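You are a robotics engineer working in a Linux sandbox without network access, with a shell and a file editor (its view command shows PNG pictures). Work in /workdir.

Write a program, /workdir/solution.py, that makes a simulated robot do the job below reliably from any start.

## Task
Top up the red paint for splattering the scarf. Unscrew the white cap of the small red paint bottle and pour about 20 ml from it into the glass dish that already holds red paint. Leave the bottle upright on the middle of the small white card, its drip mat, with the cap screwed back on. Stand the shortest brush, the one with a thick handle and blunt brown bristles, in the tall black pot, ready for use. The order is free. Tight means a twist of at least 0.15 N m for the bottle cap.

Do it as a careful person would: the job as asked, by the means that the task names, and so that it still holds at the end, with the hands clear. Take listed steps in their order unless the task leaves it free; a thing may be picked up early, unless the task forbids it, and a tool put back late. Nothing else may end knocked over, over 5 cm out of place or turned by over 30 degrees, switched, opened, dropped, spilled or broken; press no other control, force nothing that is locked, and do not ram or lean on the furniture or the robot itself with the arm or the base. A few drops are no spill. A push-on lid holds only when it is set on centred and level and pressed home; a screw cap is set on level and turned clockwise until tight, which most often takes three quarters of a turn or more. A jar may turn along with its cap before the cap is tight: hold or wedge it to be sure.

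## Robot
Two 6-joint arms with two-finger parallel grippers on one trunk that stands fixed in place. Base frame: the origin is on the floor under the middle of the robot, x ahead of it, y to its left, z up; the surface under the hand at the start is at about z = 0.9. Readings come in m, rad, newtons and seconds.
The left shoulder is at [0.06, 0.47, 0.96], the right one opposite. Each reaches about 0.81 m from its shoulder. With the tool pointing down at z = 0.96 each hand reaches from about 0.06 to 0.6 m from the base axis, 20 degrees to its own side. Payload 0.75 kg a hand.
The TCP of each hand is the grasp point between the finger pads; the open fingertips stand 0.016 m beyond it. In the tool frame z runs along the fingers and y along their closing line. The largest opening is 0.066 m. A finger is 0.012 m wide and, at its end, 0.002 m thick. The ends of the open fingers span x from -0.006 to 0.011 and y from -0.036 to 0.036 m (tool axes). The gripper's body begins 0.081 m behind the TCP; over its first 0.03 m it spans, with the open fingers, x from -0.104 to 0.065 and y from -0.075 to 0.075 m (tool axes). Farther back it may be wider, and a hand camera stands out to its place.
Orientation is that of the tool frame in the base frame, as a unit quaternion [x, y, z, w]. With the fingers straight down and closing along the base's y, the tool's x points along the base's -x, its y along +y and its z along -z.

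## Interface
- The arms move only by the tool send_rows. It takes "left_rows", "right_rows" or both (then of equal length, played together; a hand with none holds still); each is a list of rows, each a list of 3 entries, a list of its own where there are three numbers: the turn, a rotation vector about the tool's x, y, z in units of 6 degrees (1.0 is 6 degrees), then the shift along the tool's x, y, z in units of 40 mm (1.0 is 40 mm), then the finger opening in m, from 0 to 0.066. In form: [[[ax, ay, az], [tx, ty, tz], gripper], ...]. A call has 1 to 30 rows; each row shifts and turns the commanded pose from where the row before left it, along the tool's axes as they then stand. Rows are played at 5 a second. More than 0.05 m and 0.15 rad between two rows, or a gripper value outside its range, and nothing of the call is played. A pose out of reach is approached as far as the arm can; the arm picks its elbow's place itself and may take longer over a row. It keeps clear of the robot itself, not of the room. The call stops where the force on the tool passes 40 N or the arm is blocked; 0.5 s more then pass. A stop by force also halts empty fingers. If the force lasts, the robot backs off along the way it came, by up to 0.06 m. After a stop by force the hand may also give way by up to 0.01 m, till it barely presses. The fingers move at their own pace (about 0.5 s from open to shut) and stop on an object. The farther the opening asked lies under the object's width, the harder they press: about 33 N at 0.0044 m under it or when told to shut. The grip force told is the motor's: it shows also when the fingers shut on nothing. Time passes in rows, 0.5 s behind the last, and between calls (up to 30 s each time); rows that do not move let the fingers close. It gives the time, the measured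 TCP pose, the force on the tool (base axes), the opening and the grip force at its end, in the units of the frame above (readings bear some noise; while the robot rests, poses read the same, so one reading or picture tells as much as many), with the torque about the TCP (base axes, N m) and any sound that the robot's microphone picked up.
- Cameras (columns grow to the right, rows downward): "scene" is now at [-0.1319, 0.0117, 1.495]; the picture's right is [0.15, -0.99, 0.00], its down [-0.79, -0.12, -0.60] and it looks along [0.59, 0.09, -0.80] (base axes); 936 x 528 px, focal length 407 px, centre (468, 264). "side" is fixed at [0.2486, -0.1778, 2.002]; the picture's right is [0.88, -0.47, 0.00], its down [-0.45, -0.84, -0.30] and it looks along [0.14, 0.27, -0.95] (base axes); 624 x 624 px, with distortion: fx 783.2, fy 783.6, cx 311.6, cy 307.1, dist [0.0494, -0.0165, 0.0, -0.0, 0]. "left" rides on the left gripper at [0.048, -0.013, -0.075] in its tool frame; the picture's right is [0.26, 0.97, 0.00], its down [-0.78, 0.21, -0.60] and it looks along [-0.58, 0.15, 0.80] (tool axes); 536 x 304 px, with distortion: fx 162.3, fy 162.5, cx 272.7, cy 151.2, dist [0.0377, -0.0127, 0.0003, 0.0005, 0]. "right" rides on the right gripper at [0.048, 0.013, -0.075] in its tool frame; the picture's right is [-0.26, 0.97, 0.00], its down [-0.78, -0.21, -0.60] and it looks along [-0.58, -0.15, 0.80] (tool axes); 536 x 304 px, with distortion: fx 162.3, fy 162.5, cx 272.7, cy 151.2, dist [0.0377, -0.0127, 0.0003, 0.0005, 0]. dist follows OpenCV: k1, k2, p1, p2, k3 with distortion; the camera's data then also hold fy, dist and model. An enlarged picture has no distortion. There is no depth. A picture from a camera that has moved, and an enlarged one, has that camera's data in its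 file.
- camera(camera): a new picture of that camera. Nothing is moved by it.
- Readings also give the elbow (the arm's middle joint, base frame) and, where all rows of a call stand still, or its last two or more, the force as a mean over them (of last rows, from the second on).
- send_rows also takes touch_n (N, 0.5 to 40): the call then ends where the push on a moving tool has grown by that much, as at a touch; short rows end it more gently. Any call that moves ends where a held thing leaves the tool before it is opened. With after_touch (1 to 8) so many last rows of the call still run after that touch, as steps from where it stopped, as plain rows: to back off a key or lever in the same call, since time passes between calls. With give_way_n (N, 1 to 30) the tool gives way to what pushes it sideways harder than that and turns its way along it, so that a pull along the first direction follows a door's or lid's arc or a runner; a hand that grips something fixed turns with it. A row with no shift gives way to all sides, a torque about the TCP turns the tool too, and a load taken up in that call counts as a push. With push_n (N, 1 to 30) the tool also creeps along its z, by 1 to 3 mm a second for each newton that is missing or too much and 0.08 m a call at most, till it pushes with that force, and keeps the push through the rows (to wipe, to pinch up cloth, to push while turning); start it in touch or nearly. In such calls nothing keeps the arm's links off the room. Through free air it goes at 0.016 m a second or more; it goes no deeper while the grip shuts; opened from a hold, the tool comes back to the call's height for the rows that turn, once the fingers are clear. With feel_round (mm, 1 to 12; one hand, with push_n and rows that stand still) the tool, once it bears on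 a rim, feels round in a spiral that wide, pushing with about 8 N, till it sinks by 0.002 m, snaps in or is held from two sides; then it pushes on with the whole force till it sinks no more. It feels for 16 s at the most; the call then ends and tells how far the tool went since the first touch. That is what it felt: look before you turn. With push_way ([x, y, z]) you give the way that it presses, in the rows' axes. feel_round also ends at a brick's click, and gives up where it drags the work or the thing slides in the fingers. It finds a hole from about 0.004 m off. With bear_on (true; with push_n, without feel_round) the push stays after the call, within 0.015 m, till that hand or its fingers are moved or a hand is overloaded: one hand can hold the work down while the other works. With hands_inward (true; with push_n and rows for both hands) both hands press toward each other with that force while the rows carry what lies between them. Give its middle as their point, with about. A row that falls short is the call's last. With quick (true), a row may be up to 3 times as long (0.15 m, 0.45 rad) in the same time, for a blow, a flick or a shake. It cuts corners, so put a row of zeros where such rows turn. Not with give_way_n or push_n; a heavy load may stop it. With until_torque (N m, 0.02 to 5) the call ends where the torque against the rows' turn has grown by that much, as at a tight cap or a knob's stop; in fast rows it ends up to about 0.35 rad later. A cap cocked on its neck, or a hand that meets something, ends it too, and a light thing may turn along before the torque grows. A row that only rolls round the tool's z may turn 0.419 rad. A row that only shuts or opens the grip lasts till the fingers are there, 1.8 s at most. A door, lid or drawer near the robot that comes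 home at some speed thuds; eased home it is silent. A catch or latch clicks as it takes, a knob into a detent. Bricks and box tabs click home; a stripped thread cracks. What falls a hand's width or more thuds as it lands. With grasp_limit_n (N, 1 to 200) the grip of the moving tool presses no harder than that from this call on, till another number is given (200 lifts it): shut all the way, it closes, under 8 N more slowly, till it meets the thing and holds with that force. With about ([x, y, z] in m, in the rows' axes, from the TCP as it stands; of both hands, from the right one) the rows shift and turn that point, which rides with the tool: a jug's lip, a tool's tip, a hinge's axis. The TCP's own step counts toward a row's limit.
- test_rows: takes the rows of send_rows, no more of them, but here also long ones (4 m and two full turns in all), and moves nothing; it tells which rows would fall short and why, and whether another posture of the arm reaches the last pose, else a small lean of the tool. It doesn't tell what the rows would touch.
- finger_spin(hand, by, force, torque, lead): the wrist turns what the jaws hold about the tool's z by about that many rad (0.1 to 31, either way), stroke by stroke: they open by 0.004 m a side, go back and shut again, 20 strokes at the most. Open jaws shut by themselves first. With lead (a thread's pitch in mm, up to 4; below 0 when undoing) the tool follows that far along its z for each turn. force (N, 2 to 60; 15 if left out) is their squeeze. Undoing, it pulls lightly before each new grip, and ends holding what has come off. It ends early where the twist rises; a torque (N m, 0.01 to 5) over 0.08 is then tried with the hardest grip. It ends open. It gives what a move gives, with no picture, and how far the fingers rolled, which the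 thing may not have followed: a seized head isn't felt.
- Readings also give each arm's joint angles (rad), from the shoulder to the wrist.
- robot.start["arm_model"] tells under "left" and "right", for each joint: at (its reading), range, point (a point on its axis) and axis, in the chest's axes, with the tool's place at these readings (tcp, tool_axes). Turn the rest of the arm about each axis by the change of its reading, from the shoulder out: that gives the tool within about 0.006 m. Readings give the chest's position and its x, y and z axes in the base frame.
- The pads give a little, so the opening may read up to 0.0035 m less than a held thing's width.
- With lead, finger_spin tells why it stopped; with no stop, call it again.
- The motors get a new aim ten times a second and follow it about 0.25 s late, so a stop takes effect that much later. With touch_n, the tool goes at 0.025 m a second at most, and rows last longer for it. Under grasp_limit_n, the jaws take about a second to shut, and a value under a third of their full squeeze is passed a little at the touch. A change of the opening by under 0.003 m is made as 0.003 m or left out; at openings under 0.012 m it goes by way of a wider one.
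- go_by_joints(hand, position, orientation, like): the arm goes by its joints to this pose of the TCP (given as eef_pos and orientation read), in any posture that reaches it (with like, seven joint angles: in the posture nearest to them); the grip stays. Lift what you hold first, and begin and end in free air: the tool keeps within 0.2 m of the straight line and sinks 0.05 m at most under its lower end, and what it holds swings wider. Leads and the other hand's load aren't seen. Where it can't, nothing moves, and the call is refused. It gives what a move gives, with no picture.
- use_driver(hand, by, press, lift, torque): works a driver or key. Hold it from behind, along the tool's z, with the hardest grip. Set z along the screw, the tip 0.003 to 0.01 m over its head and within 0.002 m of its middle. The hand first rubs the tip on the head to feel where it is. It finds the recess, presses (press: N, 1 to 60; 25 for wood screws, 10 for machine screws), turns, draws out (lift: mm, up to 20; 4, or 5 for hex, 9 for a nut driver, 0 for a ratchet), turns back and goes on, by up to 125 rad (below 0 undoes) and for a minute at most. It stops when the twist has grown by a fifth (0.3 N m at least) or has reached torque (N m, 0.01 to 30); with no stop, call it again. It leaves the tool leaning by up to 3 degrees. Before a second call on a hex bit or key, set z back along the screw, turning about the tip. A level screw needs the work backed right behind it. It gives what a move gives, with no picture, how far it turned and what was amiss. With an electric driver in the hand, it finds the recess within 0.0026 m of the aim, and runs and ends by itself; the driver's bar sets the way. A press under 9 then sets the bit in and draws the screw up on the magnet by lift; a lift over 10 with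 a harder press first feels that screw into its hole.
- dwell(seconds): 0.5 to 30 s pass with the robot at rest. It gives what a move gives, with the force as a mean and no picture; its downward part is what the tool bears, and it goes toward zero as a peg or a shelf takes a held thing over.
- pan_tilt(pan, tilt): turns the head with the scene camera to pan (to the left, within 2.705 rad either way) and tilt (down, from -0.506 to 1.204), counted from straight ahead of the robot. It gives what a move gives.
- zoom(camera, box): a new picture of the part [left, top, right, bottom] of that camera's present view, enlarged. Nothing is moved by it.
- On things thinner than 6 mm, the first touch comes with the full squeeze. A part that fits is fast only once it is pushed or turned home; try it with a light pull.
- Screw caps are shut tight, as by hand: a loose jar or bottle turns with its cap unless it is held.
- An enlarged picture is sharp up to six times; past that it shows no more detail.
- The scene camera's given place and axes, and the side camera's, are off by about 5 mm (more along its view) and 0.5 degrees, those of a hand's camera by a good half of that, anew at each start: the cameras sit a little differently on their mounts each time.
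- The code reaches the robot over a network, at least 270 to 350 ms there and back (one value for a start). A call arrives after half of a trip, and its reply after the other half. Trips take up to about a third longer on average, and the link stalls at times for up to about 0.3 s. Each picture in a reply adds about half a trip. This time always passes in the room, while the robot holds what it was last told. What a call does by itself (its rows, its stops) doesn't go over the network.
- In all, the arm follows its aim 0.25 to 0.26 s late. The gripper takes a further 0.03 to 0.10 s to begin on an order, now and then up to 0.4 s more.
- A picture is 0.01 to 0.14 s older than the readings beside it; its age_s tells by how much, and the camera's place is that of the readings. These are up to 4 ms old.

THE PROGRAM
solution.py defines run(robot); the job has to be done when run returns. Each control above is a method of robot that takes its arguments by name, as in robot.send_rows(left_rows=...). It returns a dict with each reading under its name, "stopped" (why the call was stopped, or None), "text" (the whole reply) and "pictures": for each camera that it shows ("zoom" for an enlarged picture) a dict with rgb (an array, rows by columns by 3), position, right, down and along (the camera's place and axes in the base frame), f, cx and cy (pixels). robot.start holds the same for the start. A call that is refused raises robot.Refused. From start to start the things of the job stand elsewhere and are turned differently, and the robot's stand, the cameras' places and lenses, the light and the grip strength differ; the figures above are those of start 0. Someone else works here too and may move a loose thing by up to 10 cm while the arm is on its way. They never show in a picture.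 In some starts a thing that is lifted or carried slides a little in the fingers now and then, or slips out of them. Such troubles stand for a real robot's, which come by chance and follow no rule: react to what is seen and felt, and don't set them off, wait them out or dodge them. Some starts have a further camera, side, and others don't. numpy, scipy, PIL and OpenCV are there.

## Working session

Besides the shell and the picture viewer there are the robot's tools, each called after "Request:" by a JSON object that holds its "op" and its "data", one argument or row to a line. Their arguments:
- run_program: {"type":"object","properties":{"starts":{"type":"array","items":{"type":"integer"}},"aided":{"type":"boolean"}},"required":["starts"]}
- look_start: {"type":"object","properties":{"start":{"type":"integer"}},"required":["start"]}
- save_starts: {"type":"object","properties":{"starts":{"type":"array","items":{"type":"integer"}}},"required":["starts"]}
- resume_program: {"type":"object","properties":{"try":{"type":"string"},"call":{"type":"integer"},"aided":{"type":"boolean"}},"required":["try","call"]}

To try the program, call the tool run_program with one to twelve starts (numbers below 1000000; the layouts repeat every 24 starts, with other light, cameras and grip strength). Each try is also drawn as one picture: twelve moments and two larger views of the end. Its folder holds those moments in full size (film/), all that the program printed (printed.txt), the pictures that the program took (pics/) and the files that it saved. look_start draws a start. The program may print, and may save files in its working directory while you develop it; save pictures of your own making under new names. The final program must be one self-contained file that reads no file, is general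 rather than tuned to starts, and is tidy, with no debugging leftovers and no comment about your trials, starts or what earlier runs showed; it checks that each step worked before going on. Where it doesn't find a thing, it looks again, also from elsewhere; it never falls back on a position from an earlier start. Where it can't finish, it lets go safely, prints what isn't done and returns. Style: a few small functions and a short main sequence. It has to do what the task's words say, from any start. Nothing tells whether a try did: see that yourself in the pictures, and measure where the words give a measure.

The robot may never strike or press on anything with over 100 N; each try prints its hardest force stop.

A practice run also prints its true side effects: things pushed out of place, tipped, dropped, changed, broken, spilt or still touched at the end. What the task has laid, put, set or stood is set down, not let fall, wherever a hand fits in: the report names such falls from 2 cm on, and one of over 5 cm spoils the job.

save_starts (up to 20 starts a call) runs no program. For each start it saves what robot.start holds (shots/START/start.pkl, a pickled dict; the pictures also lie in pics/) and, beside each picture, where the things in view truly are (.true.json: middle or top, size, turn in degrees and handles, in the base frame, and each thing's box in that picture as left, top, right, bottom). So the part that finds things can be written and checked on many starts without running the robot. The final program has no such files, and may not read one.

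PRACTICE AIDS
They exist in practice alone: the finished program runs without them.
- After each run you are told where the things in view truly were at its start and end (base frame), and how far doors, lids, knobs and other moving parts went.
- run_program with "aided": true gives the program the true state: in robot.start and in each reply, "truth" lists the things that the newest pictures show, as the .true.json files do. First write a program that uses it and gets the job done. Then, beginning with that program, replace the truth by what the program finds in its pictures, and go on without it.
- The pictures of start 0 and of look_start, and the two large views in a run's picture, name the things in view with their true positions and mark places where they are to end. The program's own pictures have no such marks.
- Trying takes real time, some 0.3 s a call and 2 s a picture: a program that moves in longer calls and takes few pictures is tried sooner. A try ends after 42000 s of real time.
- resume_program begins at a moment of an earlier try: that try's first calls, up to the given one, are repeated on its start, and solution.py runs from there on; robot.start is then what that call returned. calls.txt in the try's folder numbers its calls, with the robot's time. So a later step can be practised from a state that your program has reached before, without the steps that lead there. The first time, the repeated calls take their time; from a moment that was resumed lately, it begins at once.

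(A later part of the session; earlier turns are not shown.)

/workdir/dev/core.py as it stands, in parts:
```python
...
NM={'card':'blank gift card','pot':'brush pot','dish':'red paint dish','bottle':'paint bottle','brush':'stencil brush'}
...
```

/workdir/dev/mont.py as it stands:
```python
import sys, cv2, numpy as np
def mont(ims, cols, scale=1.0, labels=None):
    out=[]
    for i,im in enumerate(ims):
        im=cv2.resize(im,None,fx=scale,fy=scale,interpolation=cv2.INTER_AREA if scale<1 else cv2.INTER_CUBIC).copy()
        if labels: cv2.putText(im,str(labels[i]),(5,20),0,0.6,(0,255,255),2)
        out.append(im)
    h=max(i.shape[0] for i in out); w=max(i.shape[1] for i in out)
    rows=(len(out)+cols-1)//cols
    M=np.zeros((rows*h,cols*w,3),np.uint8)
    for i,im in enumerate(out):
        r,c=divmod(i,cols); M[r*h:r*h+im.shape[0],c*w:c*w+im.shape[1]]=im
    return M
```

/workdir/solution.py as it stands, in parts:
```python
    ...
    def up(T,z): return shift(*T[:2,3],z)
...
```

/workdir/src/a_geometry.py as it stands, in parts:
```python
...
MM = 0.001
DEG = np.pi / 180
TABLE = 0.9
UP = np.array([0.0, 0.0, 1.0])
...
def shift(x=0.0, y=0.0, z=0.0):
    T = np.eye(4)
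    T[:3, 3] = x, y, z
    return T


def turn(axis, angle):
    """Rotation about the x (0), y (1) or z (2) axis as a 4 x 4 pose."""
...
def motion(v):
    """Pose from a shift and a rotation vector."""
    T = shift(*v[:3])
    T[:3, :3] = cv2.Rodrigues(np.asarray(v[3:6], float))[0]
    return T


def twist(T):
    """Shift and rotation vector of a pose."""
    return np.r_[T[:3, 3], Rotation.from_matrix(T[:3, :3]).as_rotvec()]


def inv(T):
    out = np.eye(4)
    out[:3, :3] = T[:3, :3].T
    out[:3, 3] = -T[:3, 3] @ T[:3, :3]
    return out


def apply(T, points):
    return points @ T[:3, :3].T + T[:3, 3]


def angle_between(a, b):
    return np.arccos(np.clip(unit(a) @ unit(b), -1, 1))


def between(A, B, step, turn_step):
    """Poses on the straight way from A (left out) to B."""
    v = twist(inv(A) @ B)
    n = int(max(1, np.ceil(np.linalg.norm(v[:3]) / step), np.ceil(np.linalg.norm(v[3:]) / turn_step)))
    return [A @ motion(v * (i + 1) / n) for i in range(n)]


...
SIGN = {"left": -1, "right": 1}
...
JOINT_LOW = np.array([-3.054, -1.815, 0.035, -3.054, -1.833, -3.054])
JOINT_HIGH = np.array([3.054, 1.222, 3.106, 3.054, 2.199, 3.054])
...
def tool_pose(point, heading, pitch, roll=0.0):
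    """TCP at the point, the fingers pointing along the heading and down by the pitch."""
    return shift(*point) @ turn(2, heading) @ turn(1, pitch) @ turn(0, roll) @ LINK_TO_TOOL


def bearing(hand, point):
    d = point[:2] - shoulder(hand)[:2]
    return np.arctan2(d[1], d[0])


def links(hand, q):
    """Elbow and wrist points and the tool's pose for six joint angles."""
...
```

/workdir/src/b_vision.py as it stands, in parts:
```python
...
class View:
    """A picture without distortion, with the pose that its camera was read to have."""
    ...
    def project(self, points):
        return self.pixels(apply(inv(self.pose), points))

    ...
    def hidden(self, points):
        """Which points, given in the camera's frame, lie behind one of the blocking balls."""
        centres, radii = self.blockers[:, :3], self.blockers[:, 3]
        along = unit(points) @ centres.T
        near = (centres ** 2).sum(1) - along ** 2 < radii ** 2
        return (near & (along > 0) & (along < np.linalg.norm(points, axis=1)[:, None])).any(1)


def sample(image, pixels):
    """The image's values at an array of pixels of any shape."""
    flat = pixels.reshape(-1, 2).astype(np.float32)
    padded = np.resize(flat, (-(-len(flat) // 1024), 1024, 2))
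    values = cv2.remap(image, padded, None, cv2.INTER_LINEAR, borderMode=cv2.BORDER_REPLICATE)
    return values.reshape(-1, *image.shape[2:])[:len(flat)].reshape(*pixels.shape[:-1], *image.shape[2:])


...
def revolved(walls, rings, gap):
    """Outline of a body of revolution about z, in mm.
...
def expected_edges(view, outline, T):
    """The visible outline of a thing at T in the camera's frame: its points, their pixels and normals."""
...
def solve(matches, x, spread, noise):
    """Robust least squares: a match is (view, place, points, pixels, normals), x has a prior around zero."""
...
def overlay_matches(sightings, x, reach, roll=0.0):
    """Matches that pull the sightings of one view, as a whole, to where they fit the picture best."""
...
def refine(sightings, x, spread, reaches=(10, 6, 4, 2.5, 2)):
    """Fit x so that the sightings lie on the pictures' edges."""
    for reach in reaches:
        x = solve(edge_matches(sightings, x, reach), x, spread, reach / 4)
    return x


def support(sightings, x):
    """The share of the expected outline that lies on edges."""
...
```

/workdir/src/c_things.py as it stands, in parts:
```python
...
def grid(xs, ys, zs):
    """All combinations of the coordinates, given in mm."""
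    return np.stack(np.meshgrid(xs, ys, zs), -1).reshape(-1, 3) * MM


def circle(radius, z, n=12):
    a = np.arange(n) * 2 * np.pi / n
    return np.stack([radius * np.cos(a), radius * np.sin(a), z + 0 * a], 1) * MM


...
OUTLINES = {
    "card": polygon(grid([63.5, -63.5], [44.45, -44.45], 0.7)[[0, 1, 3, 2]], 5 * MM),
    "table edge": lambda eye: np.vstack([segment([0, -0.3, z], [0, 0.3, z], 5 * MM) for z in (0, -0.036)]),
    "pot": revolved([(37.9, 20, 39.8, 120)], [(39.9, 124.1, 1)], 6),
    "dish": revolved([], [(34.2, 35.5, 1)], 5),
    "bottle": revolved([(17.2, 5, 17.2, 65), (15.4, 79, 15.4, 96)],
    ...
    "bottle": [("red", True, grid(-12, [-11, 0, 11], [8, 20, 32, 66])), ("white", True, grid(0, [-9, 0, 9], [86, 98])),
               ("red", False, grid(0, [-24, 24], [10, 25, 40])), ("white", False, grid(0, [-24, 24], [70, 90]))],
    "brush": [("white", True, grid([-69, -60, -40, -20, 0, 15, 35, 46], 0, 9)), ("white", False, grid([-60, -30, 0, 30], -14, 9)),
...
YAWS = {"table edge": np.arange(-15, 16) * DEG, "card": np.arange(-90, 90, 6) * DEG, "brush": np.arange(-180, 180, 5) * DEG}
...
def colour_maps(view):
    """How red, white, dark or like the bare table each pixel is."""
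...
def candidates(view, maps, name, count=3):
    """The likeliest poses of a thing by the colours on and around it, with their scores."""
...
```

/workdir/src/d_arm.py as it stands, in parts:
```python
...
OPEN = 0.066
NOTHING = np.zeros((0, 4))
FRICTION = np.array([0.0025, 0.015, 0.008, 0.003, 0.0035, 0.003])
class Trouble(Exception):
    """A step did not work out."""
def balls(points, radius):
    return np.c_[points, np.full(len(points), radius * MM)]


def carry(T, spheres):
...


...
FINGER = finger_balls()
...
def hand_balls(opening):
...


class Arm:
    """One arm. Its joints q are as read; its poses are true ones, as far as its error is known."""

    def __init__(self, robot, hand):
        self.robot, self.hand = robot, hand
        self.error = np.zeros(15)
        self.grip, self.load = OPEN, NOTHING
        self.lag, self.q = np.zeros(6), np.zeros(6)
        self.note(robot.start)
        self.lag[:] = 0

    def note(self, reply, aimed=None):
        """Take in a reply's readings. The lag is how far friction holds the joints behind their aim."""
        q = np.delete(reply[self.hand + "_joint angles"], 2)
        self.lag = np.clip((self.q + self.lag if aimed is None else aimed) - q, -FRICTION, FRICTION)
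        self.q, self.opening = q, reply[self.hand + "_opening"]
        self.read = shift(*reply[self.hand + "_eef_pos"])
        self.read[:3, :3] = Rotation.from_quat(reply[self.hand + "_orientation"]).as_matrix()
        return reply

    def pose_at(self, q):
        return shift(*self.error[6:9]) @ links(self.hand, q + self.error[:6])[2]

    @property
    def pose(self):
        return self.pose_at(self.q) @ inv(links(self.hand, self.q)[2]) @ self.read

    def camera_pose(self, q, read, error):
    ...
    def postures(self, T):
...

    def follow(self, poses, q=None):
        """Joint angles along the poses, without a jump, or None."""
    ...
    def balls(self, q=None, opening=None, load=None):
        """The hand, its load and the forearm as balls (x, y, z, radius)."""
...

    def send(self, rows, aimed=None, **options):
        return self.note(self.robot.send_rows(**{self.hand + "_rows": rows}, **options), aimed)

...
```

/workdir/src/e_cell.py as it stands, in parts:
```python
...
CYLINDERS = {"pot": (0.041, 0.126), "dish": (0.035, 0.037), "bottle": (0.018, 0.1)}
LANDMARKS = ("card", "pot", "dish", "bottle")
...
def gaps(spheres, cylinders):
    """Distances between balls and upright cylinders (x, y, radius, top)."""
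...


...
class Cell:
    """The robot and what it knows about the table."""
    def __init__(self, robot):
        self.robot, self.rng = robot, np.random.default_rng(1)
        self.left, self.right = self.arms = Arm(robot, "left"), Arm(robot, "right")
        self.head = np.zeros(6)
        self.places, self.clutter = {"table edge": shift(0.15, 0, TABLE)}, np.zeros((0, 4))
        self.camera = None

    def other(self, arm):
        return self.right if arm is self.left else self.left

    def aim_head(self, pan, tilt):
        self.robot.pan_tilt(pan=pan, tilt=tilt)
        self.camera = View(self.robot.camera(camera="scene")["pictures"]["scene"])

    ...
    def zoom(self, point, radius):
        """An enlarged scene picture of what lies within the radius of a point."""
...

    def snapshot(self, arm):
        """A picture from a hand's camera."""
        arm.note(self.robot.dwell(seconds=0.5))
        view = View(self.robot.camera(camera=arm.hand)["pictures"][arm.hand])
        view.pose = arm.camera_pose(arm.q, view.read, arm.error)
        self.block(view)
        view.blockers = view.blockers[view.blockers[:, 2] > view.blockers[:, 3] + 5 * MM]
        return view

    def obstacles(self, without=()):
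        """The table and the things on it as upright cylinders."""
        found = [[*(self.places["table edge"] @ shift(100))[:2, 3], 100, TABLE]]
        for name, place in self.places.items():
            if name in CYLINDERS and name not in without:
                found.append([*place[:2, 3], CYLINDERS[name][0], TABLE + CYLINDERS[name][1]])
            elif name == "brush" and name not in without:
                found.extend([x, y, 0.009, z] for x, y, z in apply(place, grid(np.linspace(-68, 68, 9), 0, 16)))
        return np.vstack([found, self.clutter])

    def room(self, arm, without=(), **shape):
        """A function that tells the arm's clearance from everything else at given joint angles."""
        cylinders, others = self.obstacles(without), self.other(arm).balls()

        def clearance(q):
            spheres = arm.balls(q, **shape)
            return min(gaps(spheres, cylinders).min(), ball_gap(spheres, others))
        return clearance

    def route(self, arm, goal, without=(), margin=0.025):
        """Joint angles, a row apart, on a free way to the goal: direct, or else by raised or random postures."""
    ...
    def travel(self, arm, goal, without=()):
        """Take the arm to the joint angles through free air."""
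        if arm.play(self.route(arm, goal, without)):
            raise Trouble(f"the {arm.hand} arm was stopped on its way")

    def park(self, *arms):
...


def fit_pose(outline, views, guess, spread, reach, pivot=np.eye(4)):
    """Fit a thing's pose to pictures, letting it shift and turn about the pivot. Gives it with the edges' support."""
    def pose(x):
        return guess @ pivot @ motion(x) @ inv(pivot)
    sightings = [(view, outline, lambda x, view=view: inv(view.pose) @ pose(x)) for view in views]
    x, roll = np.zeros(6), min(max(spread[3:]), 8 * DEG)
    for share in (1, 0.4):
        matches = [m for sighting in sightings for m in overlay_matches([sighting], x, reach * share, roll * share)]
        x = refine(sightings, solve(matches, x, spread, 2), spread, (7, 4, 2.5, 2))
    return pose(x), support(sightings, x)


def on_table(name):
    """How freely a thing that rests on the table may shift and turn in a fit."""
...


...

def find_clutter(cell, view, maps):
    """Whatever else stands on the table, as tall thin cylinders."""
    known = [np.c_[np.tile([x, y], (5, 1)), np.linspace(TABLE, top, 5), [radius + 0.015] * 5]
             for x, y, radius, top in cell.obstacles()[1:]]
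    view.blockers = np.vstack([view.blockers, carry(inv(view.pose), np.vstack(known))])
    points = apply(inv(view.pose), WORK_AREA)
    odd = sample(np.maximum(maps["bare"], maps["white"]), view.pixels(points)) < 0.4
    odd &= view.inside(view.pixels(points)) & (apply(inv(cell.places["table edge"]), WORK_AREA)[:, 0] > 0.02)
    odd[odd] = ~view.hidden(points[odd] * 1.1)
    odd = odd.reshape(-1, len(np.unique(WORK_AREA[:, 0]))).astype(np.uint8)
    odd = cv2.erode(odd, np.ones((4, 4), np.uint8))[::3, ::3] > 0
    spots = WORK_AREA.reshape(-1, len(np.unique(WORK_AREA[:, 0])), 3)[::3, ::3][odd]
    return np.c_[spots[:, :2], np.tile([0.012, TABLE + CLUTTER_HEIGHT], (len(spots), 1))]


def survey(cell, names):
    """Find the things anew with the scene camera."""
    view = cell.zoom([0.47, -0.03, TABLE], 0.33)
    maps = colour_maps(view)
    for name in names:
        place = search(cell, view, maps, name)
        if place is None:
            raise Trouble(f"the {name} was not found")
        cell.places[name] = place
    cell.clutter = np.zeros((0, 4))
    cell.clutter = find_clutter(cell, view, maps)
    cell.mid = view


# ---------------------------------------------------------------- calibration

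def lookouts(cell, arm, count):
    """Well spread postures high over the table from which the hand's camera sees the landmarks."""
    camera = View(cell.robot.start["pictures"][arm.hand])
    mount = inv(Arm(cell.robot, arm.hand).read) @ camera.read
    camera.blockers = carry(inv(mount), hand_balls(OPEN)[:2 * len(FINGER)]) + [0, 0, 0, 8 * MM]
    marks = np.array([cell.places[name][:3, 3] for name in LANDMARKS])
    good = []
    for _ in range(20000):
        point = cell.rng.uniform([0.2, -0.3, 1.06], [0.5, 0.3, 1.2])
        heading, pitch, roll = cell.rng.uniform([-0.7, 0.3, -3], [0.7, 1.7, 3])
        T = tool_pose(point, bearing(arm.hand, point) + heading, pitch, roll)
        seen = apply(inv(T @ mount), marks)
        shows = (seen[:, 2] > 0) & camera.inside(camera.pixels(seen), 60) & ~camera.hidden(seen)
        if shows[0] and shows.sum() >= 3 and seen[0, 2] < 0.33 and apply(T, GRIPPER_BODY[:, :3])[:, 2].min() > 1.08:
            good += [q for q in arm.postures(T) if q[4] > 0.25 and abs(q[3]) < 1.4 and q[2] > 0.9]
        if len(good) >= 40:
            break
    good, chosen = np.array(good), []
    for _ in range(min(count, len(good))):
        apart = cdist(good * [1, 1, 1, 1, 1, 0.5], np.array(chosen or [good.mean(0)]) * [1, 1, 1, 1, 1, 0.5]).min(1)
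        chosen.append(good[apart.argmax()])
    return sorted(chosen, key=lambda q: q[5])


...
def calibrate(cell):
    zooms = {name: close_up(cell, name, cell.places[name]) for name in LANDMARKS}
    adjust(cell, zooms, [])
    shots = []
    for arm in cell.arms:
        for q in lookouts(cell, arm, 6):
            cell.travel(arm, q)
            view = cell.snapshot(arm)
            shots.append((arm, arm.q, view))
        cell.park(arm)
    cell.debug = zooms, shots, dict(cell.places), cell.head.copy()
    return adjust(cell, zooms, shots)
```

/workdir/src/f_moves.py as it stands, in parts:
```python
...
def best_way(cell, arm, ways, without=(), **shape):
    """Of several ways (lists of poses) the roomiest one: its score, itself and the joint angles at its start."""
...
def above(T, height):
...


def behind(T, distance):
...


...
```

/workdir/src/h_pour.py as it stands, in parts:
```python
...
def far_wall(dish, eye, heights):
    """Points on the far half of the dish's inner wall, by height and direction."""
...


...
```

```bash
cd /workdir; cat > src/j_brush.py <<'E'
# ---------------------------------------------------------------- the brush

BRUSH_BALLS = np.vstack([balls(grid(np.linspace(-70, -30, 6), 0, 7), 5), balls(grid(np.linspace(-20, 66, 9), 0, 7), 7.5)])
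FERRULE, HANDLE_END, POT_FLOOR, BRUSH_OPENING = 0.045, -0.0735, 0.007, 0.032
POT_WALL = np.c_[circle(38, 0, 48)[:, :2], np.tile([0.0025, 0.125], (48, 1))]


def brush_grip(slant, roll):
    """The tool in the lying brush's frame: slanted towards the handle, the fingertips by the ferrule."""
    T = tool_pose([FERRULE, 0, 0.007], np.pi, slant, roll) @ shift(-0.004)
    finger = carry(T, FINGER)
    return T @ shift(z=((finger[:, 2] - finger[:, 3]).min() - MM) / np.sin(slant))


BRUSH_GRIPS = [brush_grip(slant * DEG, roll) for slant in (55, 66, 78, 90, 102) for roll in (0, np.pi)]


def stands_in_pot(grip):
    """For each lean the lowest pose in the pot's frame at which the hand can let go, and how far the brush then sinks."""
    found = []
    for lean in np.arange(-10, 25, 8) * DEG:
        fits = []
        for offset in np.arange(-24, 25, 4) * MM:
            for drop in np.arange(2, 30, 2) * MM:
                height = POT_FLOOR + drop + (FERRULE - HANDLE_END) * np.cos(lean)
                pose = shift(offset, 0, height) @ turn(1, lean - np.pi / 2) @ shift(-FERRULE, 0, -0.007)
                if gaps(carry(pose, BRUSH_BALLS), POT_WALL).min() < 6 * MM:
                    break
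                room = gaps(carry(pose @ grip, hand_balls(BRUSH_OPENING)), POT_WALL).min()
                if room > 4 * MM:
                    fits.append((drop - 0.1 * room, pose))
                    break
        if fits:
            drop, pose = min(fits, key=lambda fit: fit[0])
            found.append((drop - HANDLE_END * (np.cos(lean) - np.cos(27 * DEG)), pose))
    return found


def plan_stand(cell, arm, grip):
    """The best way to stand the brush in the pot when it is held by this grip."""
    pot, load, plans = cell.places["pot"][:3, 3], carry(inv(grip), BRUSH_BALLS), [(0, None, None)]
    for sink, pose in stands_in_pot(grip):
        ends = [shift(*pot) @ turn(2, bearing(arm.hand, pot) + off) @ pose @ grip for off in np.arange(-60, 61, 15) * DEG]
        score, way, q = best_way(cell, arm, [[above(T, 0.135), T] for T in ends], ["pot", "brush"], opening=BRUSH_OPENING, load=load[:0])
        plans.append((score * min(1, 1.5 - sink / 0.025), way, q, sink))
    return max(plans, key=lambda plan: plan[0])


def plan_take(cell, arm, grip, place):
    T = place @ grip
    return best_way(cell, arm, [[behind(T, 0.07), T, above(T, 0.05)]], ["brush", "table"], opening=BRUSH_OPENING)
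E
python - <<'E'
s=open('/workdir/src/e_cell.py').read()
s=s.replace('''found = [[*(self.places["table edge"] @ shift(100))[:2, 3], 100, TABLE]]''','''found = [[*(self.places["table edge"] @ shift(100))[:2, 3], 100, TABLE - 0.02 * ("table" in without)]]''')
open('/workdir/src/e_cell.py','w').write(s)
E
cd dev; cat > off.py <<'E'
"""offline cells from saved starts, with true places"""
from core import *
import json,glob
class Dummy:
    def __init__(s,n): s.start=pickle.load(open(f'/workdir/shots/{n}/start.pkl','rb'))
def offline(n):
    r=Dummy(n); cell=Cell(r)
    things={}
    for f in glob.glob(f'/workdir/shots/{n}/pics/*.true.json'):
        for t in json.load(open(f))['things']: things.setdefault(t['name'],[]).append(t)
    card=things['blank gift card'][0]['centre']
    for k,v in NM.items():
        t=min(things[v],key=lambda t:np.hypot(t['centre'][0]-card[0],t['centre'][1]-card[1]))
        cell.places[k]=shift(*t['centre'][:2],TABLE)@turn(2,t['yaw']*DEG*(k in('brush','card')))
    cell.places['table edge']=shift(card[0]-.185,0,TABLE)
    bx,by=cell.places['bottle'][:2,3]
    cell.clutter=np.array([[bx+.173,by+.105,.045,1.07],[bx+.13,by-.162,.035,1.07],[bx+.21,by-.175,.035,1.07],[bx+.26,by+.03,.02,1.07]])
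    for a in cell.arms:
        a.q=min(a.postures(tool_pose([0.25, -0.5 * SIGN[a.hand], 1.16], 0, np.pi / 2)), key=lambda q: abs(q[3])); a.read=links(a.hand,a.q)[2]
    v=View(r.start['pictures']['scene']); cell.camera=v
    return cell
E
cat > t13.py <<'E'
from off import *
import time
t=time.time()
for g in BRUSH_GRIPS: print(np.round(inv(g)[:3,:]@[.045,0,.007,1],4),[(round(s*1e3),round(np.arcsin(-(p@g)[2,2])/DEG),round(apply(p,np.array([.045,0,.007]))[0]*1e3)) for s,p in stands_in_pot(g)])
print(time.time()-t)
import functools,core
S={id(g):stands_in_pot(g) for g in BRUSH_GRIPS}; core.stands_in_pot=lambda g:S[id(g)]
for n in range(24):
    cell=offline(n); t=time.time(); out=[]
    for arm in cell.arms:
        best=(0,);bs=0;bt=0
        for i,g in enumerate(BRUSH_GRIPS):
            st=plan_stand(cell,arm,g); tk=plan_take(cell,arm,g,cell.places['brush']); bs=max(bs,st[0]); bt=max(bt,tk[0])
            if min(st[0],tk[0])>best[0]: best=(min(st[0],tk[0]),i,st[3])
        out.append(f'{arm.hand} stand {bs*1e3:.0f} take {bt*1e3:.0f} both {best[0]*1e3:.0f} {best[1:2]} sink {best[-1]*1e3:.0f}')
    b=cell.places['brush']
    print(n,cell.places['pot'][:2,3],b[:2,3],round(np.arctan2(b[1,0],b[0,0])/DEG),out,round(time.time()-t,1))
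E
python t13.py
```

```text
[0.004  0.     0.0129] [(18, 25, 4), (11, 33, 16), (9, 41, 16), (7, 49, 12)]
[ 0.004 -0.     0.013] [(16, 25, 4), (10, 33, 16), (9, 41, 16), (7, 49, 12)]
[0.004 0.    0.012] [(22, 14, -20), (19, 22, 16), (13, 30, 20), (11, 38, 16)]
[0.004 0.    0.012] [(22, 14, -20), (17, 22, 16), (11, 30, 20), (9, 38, 16)]
[0.004 0.    0.011] [(26, 2, -20), (23, 10, -20), (21, 18, -12), (17, 26, 20)]
[ 0.004 -0.     0.011] [(24, 2, -20), (22, 10, -20), (21, 18, 12), (15, 26, 20)]
[ 0.004  -0.      0.0099] [(30, -10, -20), (27, -2, -20), (27, 6, -12), (25, 14, 4)]
[0.004  0.     0.0099] [(30, -10, -20), (26, -2, -20), (25, 6, -12), (23, 14, 4)]
[0.004 0.    0.011] [(32, -14, -20), (31, -6, -12), (33, 2, 4)]
[0.004 0.    0.011] [(34, -22, -20), (31, -14, -20), (31, -6, -12), (31, 2, 4)]
0.8621172904968262
0 [ 0.448 -0.097] [0.272 0.103] 101 ['left stand 18 take 27 both 18 (5,) sink 22', 'right stand 36 take 0 both 0 () sink 0'] 1.2
1 [ 0.443 -0.308] [ 0.336 -0.234] -80 ['left stand 0 take 0 both 0 () sink 0', 'right stand 36 take 18 both 9 (9,) sink 31'] 0.9
2 [ 0.452 -0.152] [0.307 0.02 ] -57 ['left stand 13 take 27 both 9 (9,) sink 31', 'right stand 36 take 26 both 26 (4,) sink 17'] 1.1
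3 [ 0.485 -0.062] [ 0.385 -0.101] 84 ['left stand 20 take 7 both 7 (1,) sink 16', 'right stand 34 take 0 both 0 () sink 0'] 1.1
4 [ 0.478 -0.041] [ 0.327 -0.108] 80 ['left stand 22 take 21 both 21 (1,) sink 16', 'right stand 34 take 27 both 19 (7,) sink 23'] 1.1
5 [ 0.606 -0.131] [ 0.286 -0.13 ] -91 ['left stand 0 take 0 both 0 () sink 0', 'right stand 23 take 27 both 23 (1,) sink 16'] 0.6
6 [ 0.438 -0.14 ] [ 0.307 -0.007] 69 ['left stand 16 take 27 both 16 (5,) sink 22', 'right stand 36 take 26 both 9 (9,) sink 31'] 1.1
7 [ 0.526 -0.233] [ 0.373 -0.268] 47 ['left stand 0 take 0 both 0 () sink 0', 'right stand 36 take 27 both 19 (7,) sink 23'] 0.8
8 [ 0.494 -0.13 ] [ 0.324 -0.17 ] -162 ['left stand 13 take 0 both 0 () sink 0', 'right stand 36 take 27 both 26 (4,) sink 17'] 1.0
9 [ 0.583 -0.344] [ 0.529 -0.193] -177 ['left stand 0 take 0 both 0 () sink 0', 'right stand 36 take 27 both 27 (4,) sink 17'] 0.8
10 [ 0.626 -0.147] [ 0.313 -0.252] -16 ['left stand 0 take 0 both 0 () sink 0', 'right stand 23 take 27 both 23 (1,) sink 16'] 0.5
11 [0.613 0.052] [ 0.316 -0.032] -43 ['left stand 16 take 3 both 3 (8,) sink 31', 'right stand 7 take 26 both 7 (7,) sink 26'] 0.5
12 [ 0.572 -0.336] [ 0.378 -0.105] 71 ['left stand 0 take 12 both 0 () sink 0', 'right stand 36 take 27 both 19 (7,) sink 23'] 0.8
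13 [ 0.474 -0.116] [ 0.32  -0.014] 64 ['left stand 16 take 26 both 16 (5,) sink 22', 'right stand 36 take 26 both 9 (9,) sink 31'] 1.0
14 [ 0.579 -0.113] [ 0.301 -0.178] 61 ['left stand 3 take 0 both 0 () sink 0', 'right stand 28 take 27 both 24 (5,) sink 15'] 0.7
15 [ 0.514 -0.197] [ 0.384 -0.288] 94 ['left stand 0 take 0 both 0 () sink 0', 'right stand 36 take 26 both 22 (1,) sink 7'] 0.8
16 [ 0.445 -0.07 ] [ 0.322 -0.001] -34 ['left stand 22 take 16 both 6 (8,) sink 33', 'right stand 36 take 16 both 6 (8,) sink 33'] 1.1
17 [ 0.486 -0.121] [ 0.287 -0.085] 48 ['left stand 15 take 22 both 11 (2,) sink 22', 'right stand 36 take 27 both 19 (7,) sink 23'] 1.0
18 [ 0.478 -0.153] [ 0.306 -0.052] 90 ['left stand 10 take 27 both 10 (7,) sink 26', 'right stand 36 take 27 both 19 (7,) sink 23'] 0.9
19 [ 0.589 -0.057] [ 0.405 -0.264] -56 ['left stand 11 take 0 both 0 () sink 0', 'right stand 18 take 26 both 18 (0,) sink 18'] 0.6
20 [ 0.495 -0.258] [ 0.406 -0.352] -90 ['left stand 0 take 0 both 0 () sink 0', 'right stand 36 take 26 both 26 (5,) sink 15'] 0.7
21 [ 0.649 -0.083] [ 0.345 -0.165] -52 ['left stand 0 take 0 both 0 () sink 0', 'right stand 17 take 26 both 17 (5,) sink 22'] 0.3
22 [ 0.575 -0.197] [ 0.482 -0.237] -98 ['left stand 0 take 0 both 0 () sink 0', 'right stand 35 take 26 both 26 (4,) sink 17'] 0.7
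23 [ 0.516 -0.207] [ 0.303 -0.118] -76 ['left stand 0 take 0 both 0 () sink 0', 'right stand 36 take 27 both 26 (4,) sink 17'] 0.9
```

```bash
cd /workdir/dev; cat > t14.py <<'E'
from core import *
from mont import mont
ims=[]
for n in range(12):
    cell=load(None,f'/workdir/runs/012_start{n}/cal.pkl'); v=cell.debug[0]['dish']; v.pose=v.read@motion(cell.head)
    d,s=fit_pose(OUTLINES['dish'],[v],cell.places['dish'],on_table('dish'),20)
    hs=np.arange(8,33,.1)*MM
    P=far_wall(d,v.pose[:3,3],hs)
    strip=sample(v.rgb,v.project(P)); lab=sample(v.lab,v.project(P))
    G=np.linalg.norm(lab[10:]-lab[:-10],axis=2)
    m=np.median(G,1); m2=np.mean(np.minimum(G,15),1)
    pk=lambda m:[(round(float(hs[i+5]*1e3),1),round(float(m[i]),1)) for i in range(8,len(m)-8) if m[i]==m[i-8:i+9].max() and m[i]>1.5]
    print(n,round(v.f),round(s,2),pk(m),pk(m2))
    c=v.project(d[:3,3]+UP*.02).astype(int)
    ims.append(np.vstack([cv2.resize(v.rgb[c[1]-110:c[1]+110,c[0]-110:c[0]+110,::-1],(270,270),interpolation=cv2.INTER_CUBIC),cv2.resize(strip[::-1,::-1,::-1],(270,250),interpolation=cv2.INTER_NEAREST)]))
cv2.imwrite('m.png',mont(ims,6,1))
E
python t14.py
```

```text
0 2382 0.86 [(17.3, 14.8), (20.4, 1.6), (23.5, 2.9), (24.9, 3.4), (27.2, 5.0)] [(17.2, 14.3), (25.0, 5.7), (27.5, 6.6)]
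1 1963 0.84 [(17.2, 11.6), (21.6, 2.0), (27.0, 7.2)] [(17.1, 11.4), (26.8, 7.8)]
2 1940 0.88 [(17.2, 9.1), (22.4, 1.7), (27.1, 6.4)] [(17.3, 9.7), (27.1, 7.2)]
3 2155 0.84 [(17.2, 13.8), (22.2, 1.7), (26.9, 8.8)] [(17.2, 13.6), (20.6, 1.5), (26.5, 8.1)]
4 1983 0.81 [(17.4, 8.1), (21.5, 2.1), (24.0, 3.0), (27.0, 11.1)] [(17.4, 8.5), (23.3, 4.1), (27.4, 9.0)]
5 2125 0.88 [(17.5, 13.0), (20.8, 1.7), (23.9, 2.6), (27.0, 11.2)] [(17.3, 13.0), (23.4, 4.2), (27.2, 9.5)]
6 2236 0.95 [(17.2, 13.2), (24.6, 2.7), (25.6, 3.5), (27.5, 4.2)] [(17.2, 13.0), (27.4, 6.5)]
7 2221 0.86 [(17.4, 12.6), (21.7, 2.3), (23.7, 2.3), (24.7, 2.5), (26.3, 2.6)] [(17.2, 12.4), (21.9, 4.3), (24.4, 5.5), (28.1, 3.4)]
8 1958 0.84 [(17.6, 11.3), (22.5, 4.0), (25.1, 3.5), (27.6, 5.6)] [(17.4, 11.2), (22.3, 5.6), (27.5, 5.8)]
9 2337 0.86 [(14.7, 1.7), (17.1, 9.8), (21.8, 2.4), (23.8, 3.4), (26.3, 2.4)] [(17.3, 9.8), (22.1, 4.4), (23.9, 5.7), (28.0, 3.4)]
10 2233 0.88 [(17.1, 11.9), (20.3, 2.2), (21.9, 2.9), (24.3, 3.9)] [(17.1, 11.8), (22.2, 4.8), (24.0, 6.1), (28.0, 4.1)]
11 2236 0.91 [(17.1, 14.8), (21.4, 2.1), (23.8, 3.0), (27.4, 12.6)] [(17.1, 13.9), (23.5, 5.0), (27.4, 9.0)]
```

View /workdir/dev/m.png

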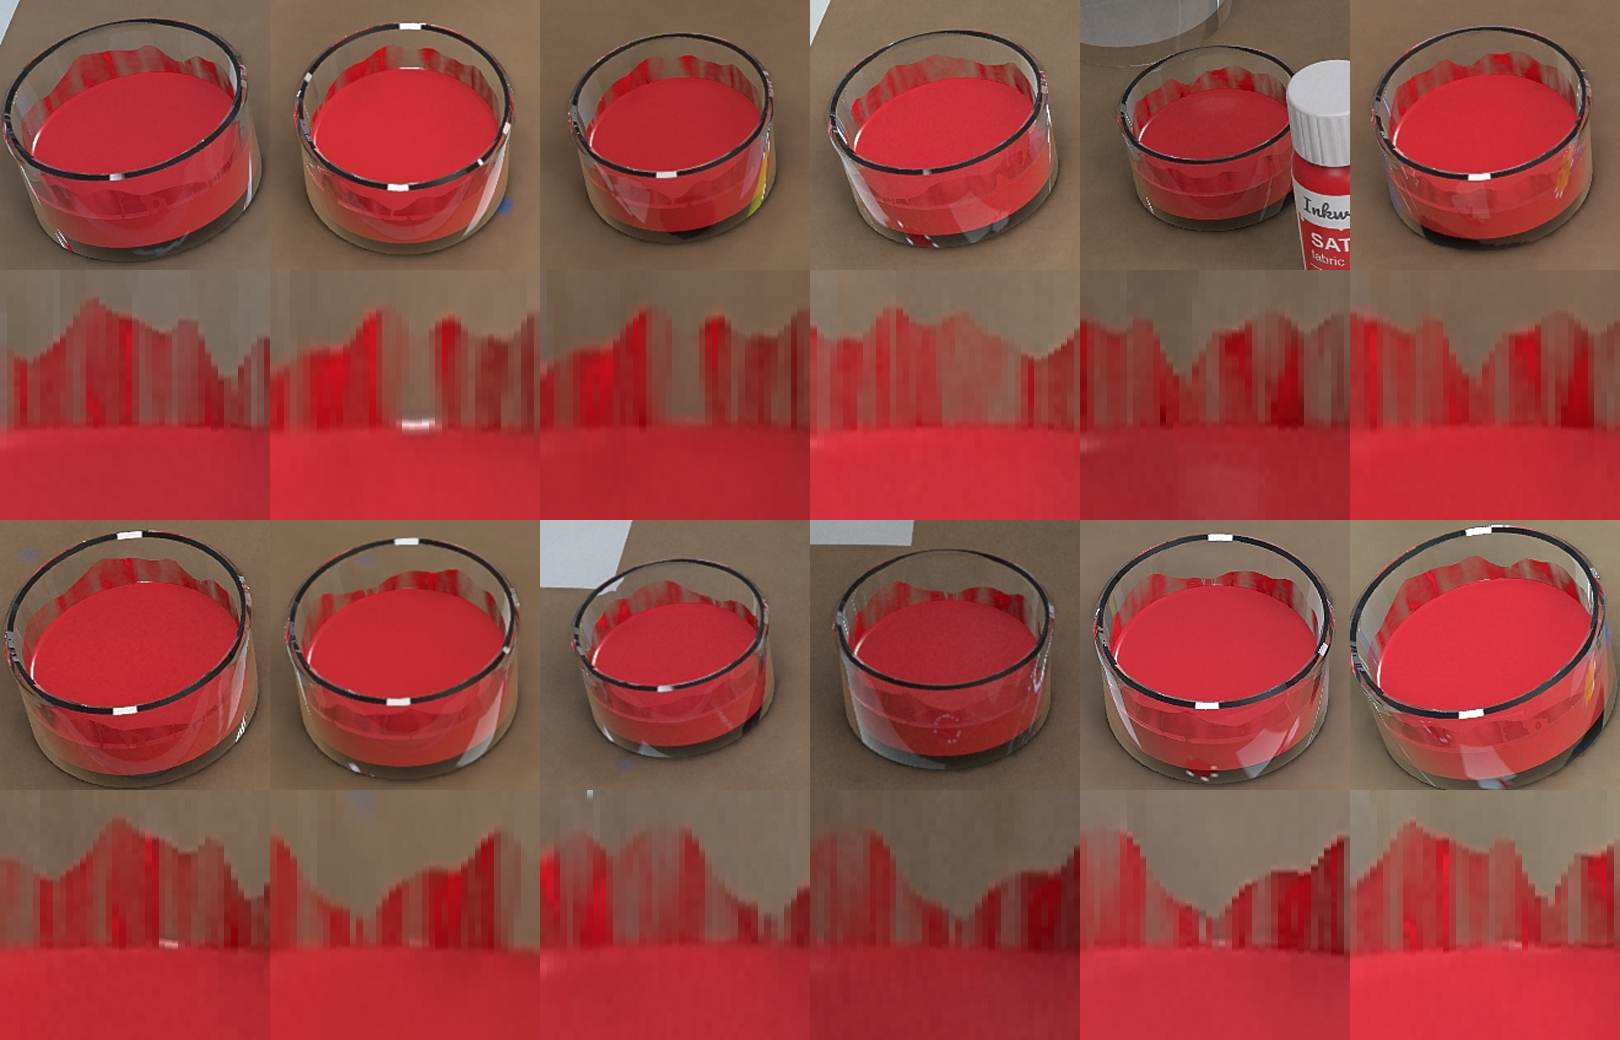

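```bash
cd /workdir; mkdir -p old; mv src/f_moves.py src/g_bottle.py src/h_pour.py src/i_cap.py src/j_brush.py old/; cp src/*.py old/
python - <<'E'
s=open('src/d_arm.py').read()
a=s.index('    def __init__(self, robot, hand):'); b=s.index('    def pose_at')
s=s[:a]+'''    def __init__(self, robot, hand):
        self.robot, self.hand, self.twin = robot, hand, None
        self.error = np.zeros(15)
        self.grip, self.load = OPEN, NOTHING
        self.take_in(robot.start, np.delete(robot.start[hand + "_joint angles"], 2))

    def take_in(self, reply, aimed=None):
        """Take in a reply's readings. The lag is how far friction holds the joints behind their aim."""
        q = np.delete(reply[self.hand + "_joint angles"], 2)
        self.lag = np.clip((self.q + self.lag if aimed is None else aimed) - q, -FRICTION, FRICTION)
        self.q, self.opening = q, reply[self.hand + "_opening"]
        self.read = shift(*reply[self.hand + "_eef_pos"])
        self.read[:3, :3] = Rotation.from_quat(reply[self.hand + "_orientation"]).as_matrix()
        self.torque = -self.read[:3, 2] @ reply[self.hand + "_moment"]

    def note(self, reply, aimed=None):
        self.take_in(reply, aimed)
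        self.twin.take_in(reply)
        return reply["stopped"]

    def wait(self, seconds=0.5):
        self.note(self.robot.dwell(seconds=seconds))

'''+s[b:]
a=s.index('    def send(self')
s=s[:a]+'''    def send(self, steps, aimed=None, **options):
        """Play steps (shift and rotation vector) as rows. Gives the reason if they were stopped."""
        rows = [[(v[3:] / (6 * DEG)).tolist(), (v[:3] / 0.04).tolist(), self.grip] for v in steps]
        return self.note(self.robot.send_rows(**{self.hand + "_rows": rows}, **options), aimed)

    def play(self, path, boost=1.0):
        """Go through the joint angles, a row each, aiming ahead of them by the joints' friction."""
        for first in range(0, len(path), 30):
            steps, q, lag = [], self.q, self.lag
            aim = links(self.hand, q + lag)[2]
            part = path[first:first + 30]
            for i, goal in enumerate(part):
                ahead = part[min(i + 2, len(part) - 1)] - q
                lag = lag + boost * np.clip(abs(ahead) / 0.002 - 0.5, 0, 1) * (FRICTION * np.sign(ahead) - lag)
                q, v = goal, twist(inv(aim) @ links(self.hand, goal + lag)[2])
                steps.append(v / max(1, np.linalg.norm(v[:3]) / 0.049, np.linalg.norm(v[3:]) / 0.149))
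                aim = aim @ motion(steps[-1])
            stopped = self.send(steps, q + lag)
            if stopped:
                raise Trouble(f"the {self.hand} arm was stopped ({stopped})")

    def trace(self, poses):
        path = self.follow(poses)
        if path is None:
            raise Trouble(f"the {self.hand} arm cannot follow its way")
        self.play(path)

    def line(self, goal, step=0.01, tolerance=0.005):
        """Move straight to a pose, close in on it, and take back the aim so that the joints do not creep on."""
        self.trace(between(self.pose, goal, step, 6 * step))
        for _ in range(6):
            miss = twist(inv(self.pose) @ goal)
            if np.linalg.norm(miss[:3]) < tolerance and np.linalg.norm(miss[3:]) < 8 * tolerance:
                break
            self.play(self.follow([goal]) or [], boost=0.7)
        self.send([twist(inv(links(self.hand, self.q + self.lag)[2]) @ links(self.hand, self.q)[2])], self.q)
        log("line", self.hand, (self.pose[:3, 3] - goal[:3, 3]) / MM)  #D

    def roll(self, end, pitch=0.0, rate=0.1, **options):
        """Roll the tool towards this reading of its last joint, along a thread, by one call's worth at most."""
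        angle = np.clip(end - self.q[5], -30 * rate, 30 * rate)
        count = min(30, int(abs(angle) / rate) + 1)
        step = np.array([0, 0, pitch / (2 * np.pi), 0, 0, 1]) * SIGN[self.hand] * angle / count
        return self.send([step] * count, **options)

    def set_grip(self, opening, force=200):
        self.grip = opening
        self.send(np.zeros((2, 6)), grasp_limit_n=force)
        if opening:
            self.load = NOTHING

    def check_hold(self, name, width):
        if abs(self.opening + 2 * MM - width) > 0.005:
            raise Trouble(f"the {name} is not in the {self.hand} hand")


'''
open('src/d_arm.py','w').write(s)

s=open('src/e_cell.py').read()
s=s.replace('''        self.head = np.zeros(6)
''','''        self.left.twin, self.right.twin = self.right, self.left
        self.head = np.zeros(6)
''').replace('''    def other(self, arm):
        return self.right if arm is self.left else self.left

''','').replace("self.other(arm).balls()","arm.twin.balls()").replace("arm.note(self.robot.dwell(seconds=0.5))","arm.wait()")
s=s.replace('''        if arm.play(self.route(arm, goal, without)):
            raise Trouble(f"the {arm.hand} arm was stopped on its way")
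''','''        arm.play(self.route(arm, goal, without))
''')
s=s.replace("self.clutter = {\"table edge\": shift(0.15, 0, TABLE)}, np.zeros((0, 4))","self.clutter = {\"table edge\": shift(0.15, 0, TABLE)}, NOTHING")
a=s.index('def fit_pose'); b=s.index('def find_clutter')
s=s[:a]+'''# ---------------------------------------------------------------- finding things

def fit_poses(views, things, reach):
    """Fit things, each (outline, guess, spread, pivot), to pictures of which the first has the trusted camera.

    Gives their poses and the edges' support for each.
    """
    n = len(things)
    spread = np.concatenate([thing[2] for thing in things] + [[0.002] * 3 + [0.015] * 3] * (len(views) - 1))

    def pose(i, x):
        _, guess, _, pivot = things[i]
        return guess @ pivot @ motion(x[6 * i:]) @ inv(pivot)

    def camera(k, x):
        return views[k].pose @ motion(x[6 * (n + k - 1):]) if k else views[0].pose
    sightings = [(view, things[i][0], lambda x, i=i, k=k: inv(camera(k, x)) @ pose(i, x))
                 for i in range(n) for k, view in enumerate(views)]
    x, roll = np.zeros(len(spread)), min(max(spread[3:6]), 8 * DEG)
    for share in (1, 0.4):
        matches = [m for sighting in sightings for m in overlay_matches([sighting], x, reach * share, roll * share)]
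        x = refine(sightings, solve(matches, x, spread, 2), spread, (7, 4, 2.5, 2))
    sketch(sightings, x)  #D
    return [pose(i, x) for i in range(n)], [support(sightings[i * len(views):][:len(views)], x) for i in range(n)]


def fit_on_table(view, name, guess, reach=40):
    """The pose of a thing that rests on the table, from one picture, and the edges' support."""
    spread = [0.02, 0.02, 1e-6, 1e-6, 1e-6, 0.2 if name in YAWS else 1e-6]
    (pose,), (held,) = fit_poses([view], [(OUTLINES[name], guess, spread, np.eye(4))], reach)
    return pose, held


def close_up(cell, name, place):
    return cell.zoom(place[:3, 3] + UP * CYLINDERS.get(name, (0, 0))[1] / 2, 0.095)


def search(cell, view, maps, name, enlarge):
    """The pose of a thing in a picture, found by its colours and confirmed by its outline, or None."""
    found, best, seen = None, 0.33, None
    for guess, score in candidates(view, maps, name):
        if score > best:
            if enlarge and (seen is None or apart(guess, seen) > 0.03):
                seen, view = guess, close_up(cell, name, guess)
            place, held = fit_on_table(view, name, guess)
            if score * held > best:
                found, best = place, score * held
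    log("search", name, best, found if found is None else found[:2, 3])  #D
    return found


'''+s[b:]
a=s.index('def survey'); b=s.index('# ---------------------------------------------------------------- calibration')
s=s[:a]+'''def viewpoints(cell):
    """Pictures of the table, each with whether it can be enlarged: from the head, the head turned, and the free hands."""
    yield cell.overview(), True
    try:
        for pan, tilt in ((0.3, 0.9), (-0.3, 0.6)):
            cell.aim_head(pan, tilt)
            yield cell.overview(), True
    finally:
        cell.aim_head()
    for arm in cell.arms:
        if arm.grip:
            for q in arm.postures(tool_pose([0.38, -0.13 * SIGN[arm.hand], 1.17], 0, np.pi / 2, np.pi / 2 * SIGN[arm.hand]))[:1]:
                cell.travel(arm, q)
                view = cell.snapshot(arm)
                cell.park(arm)
                yield view, False


def survey(cell, *names):
    """Find the things anew, from as many viewpoints as it takes."""
    missing, first = list(names), None
    with closing(viewpoints(cell)) as views:
        for view, enlarge in views:
            maps = colour_maps(view)
            first = first or (view, maps)
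            for name in list(missing):
                place = search(cell, view, maps, name, enlarge)
                if place is not None:
                    cell.places[name] = place
                    missing.remove(name)
            if not missing:
                return first
    raise Trouble(f"the {missing[0]} was not found")


def survey_all(cell):
    """With the arms out of the way, find everything that stands or lies on the table."""
    cell.park()
    cell.clutter = find_clutter(cell, *survey(cell, *cell.loose))


'''+s[b:]
s=s.replace("for x, y, radius, top in cell.obstacles()[1:]]","for x, y, radius, top in cell.obstacles([\"clutter\"])[1:]]")
s=s.replace("        return np.vstack([found, self.clutter])","        return np.vstack([found, NOTHING if \"clutter\" in without else self.clutter])")
s=s.replace("    def aim_head(self, pan, tilt):","    def aim_head(self, pan=0.0, tilt=0.75):")
s=s.replace('''    def snapshot(self, arm):''','''    def overview(self):
        return self.zoom([0.47, -0.03, TABLE], 0.33)

    def snapshot(self, arm):''')
s=s.replace("        self.camera = None\n","        self.camera, self.loose = None, list(OUTLINES)\n")
s=s.replace("    cell.debug = zooms, shots, dict(cell.places), cell.head.copy()\n","")
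s=s.replace("apart = cdist(good","spacing = cdist(good").replace("good[apart.argmax()]","good[spacing.argmax()]")
s+='''

def prepare(cell):
    """Find the things and calibrate the cameras and the arms on them, again if one was moved meanwhile."""
    cell.park()
    cell.aim_head()
    survey_all(cell)
    fit = calibrate(cell)
    before = dict(cell.places)
    survey_all(cell)
    log("calibrated", fit, [apart(before[name], cell.places[name]) / MM for name in LANDMARKS])  #D
    if fit < 0.6 or max(apart(before[name], cell.places[name]) for name in LANDMARKS) > 0.005:
        raise Trouble("the calibration does not agree with the pictures")


'''
open('src/e_cell.py','w').write(s)

s=open('src/a_geometry.py').read()
s="from contextlib import closing\n\n"+s.replace('''def between(''','''def apart(A, B):
    """The distance between two poses, seen from above."""
    return np.linalg.norm(A[:2, 3] - B[:2, 3])


def between(''')
open('src/a_geometry.py','w').write(s)
s=open('src/c_things.py').read()
s=s.replace('''("red", False, grid(0, [-24, 24], [10, 25, 40])), ("white", False, grid(0, [-24, 24], [70, 90]))],''','''("red", False, grid(0, [-24, 24], [10, 25, 40]))],''')
open('src/c_things.py','w').write(s)
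E
cat > src/f_moves.py <<'E'
# ---------------------------------------------------------------- choosing poses, picking and placing

AMPLE = 0.03
NO_WAY = (0, None, None)


def first_item(plan):
    return plan[0]


def above(T, height):
    return shift(z=height) @ T


def behind(T, distance):
    return T @ shift(z=-distance)


def upright(T, height=TABLE):
    """The pose stood upright at this height, without turning it about the vertical."""
    return shift(*T[:2, 3], height) @ turn(2, np.arctan2(T[1, 0] - T[0, 1], T[0, 0] + T[1, 1]))


def ease(q):
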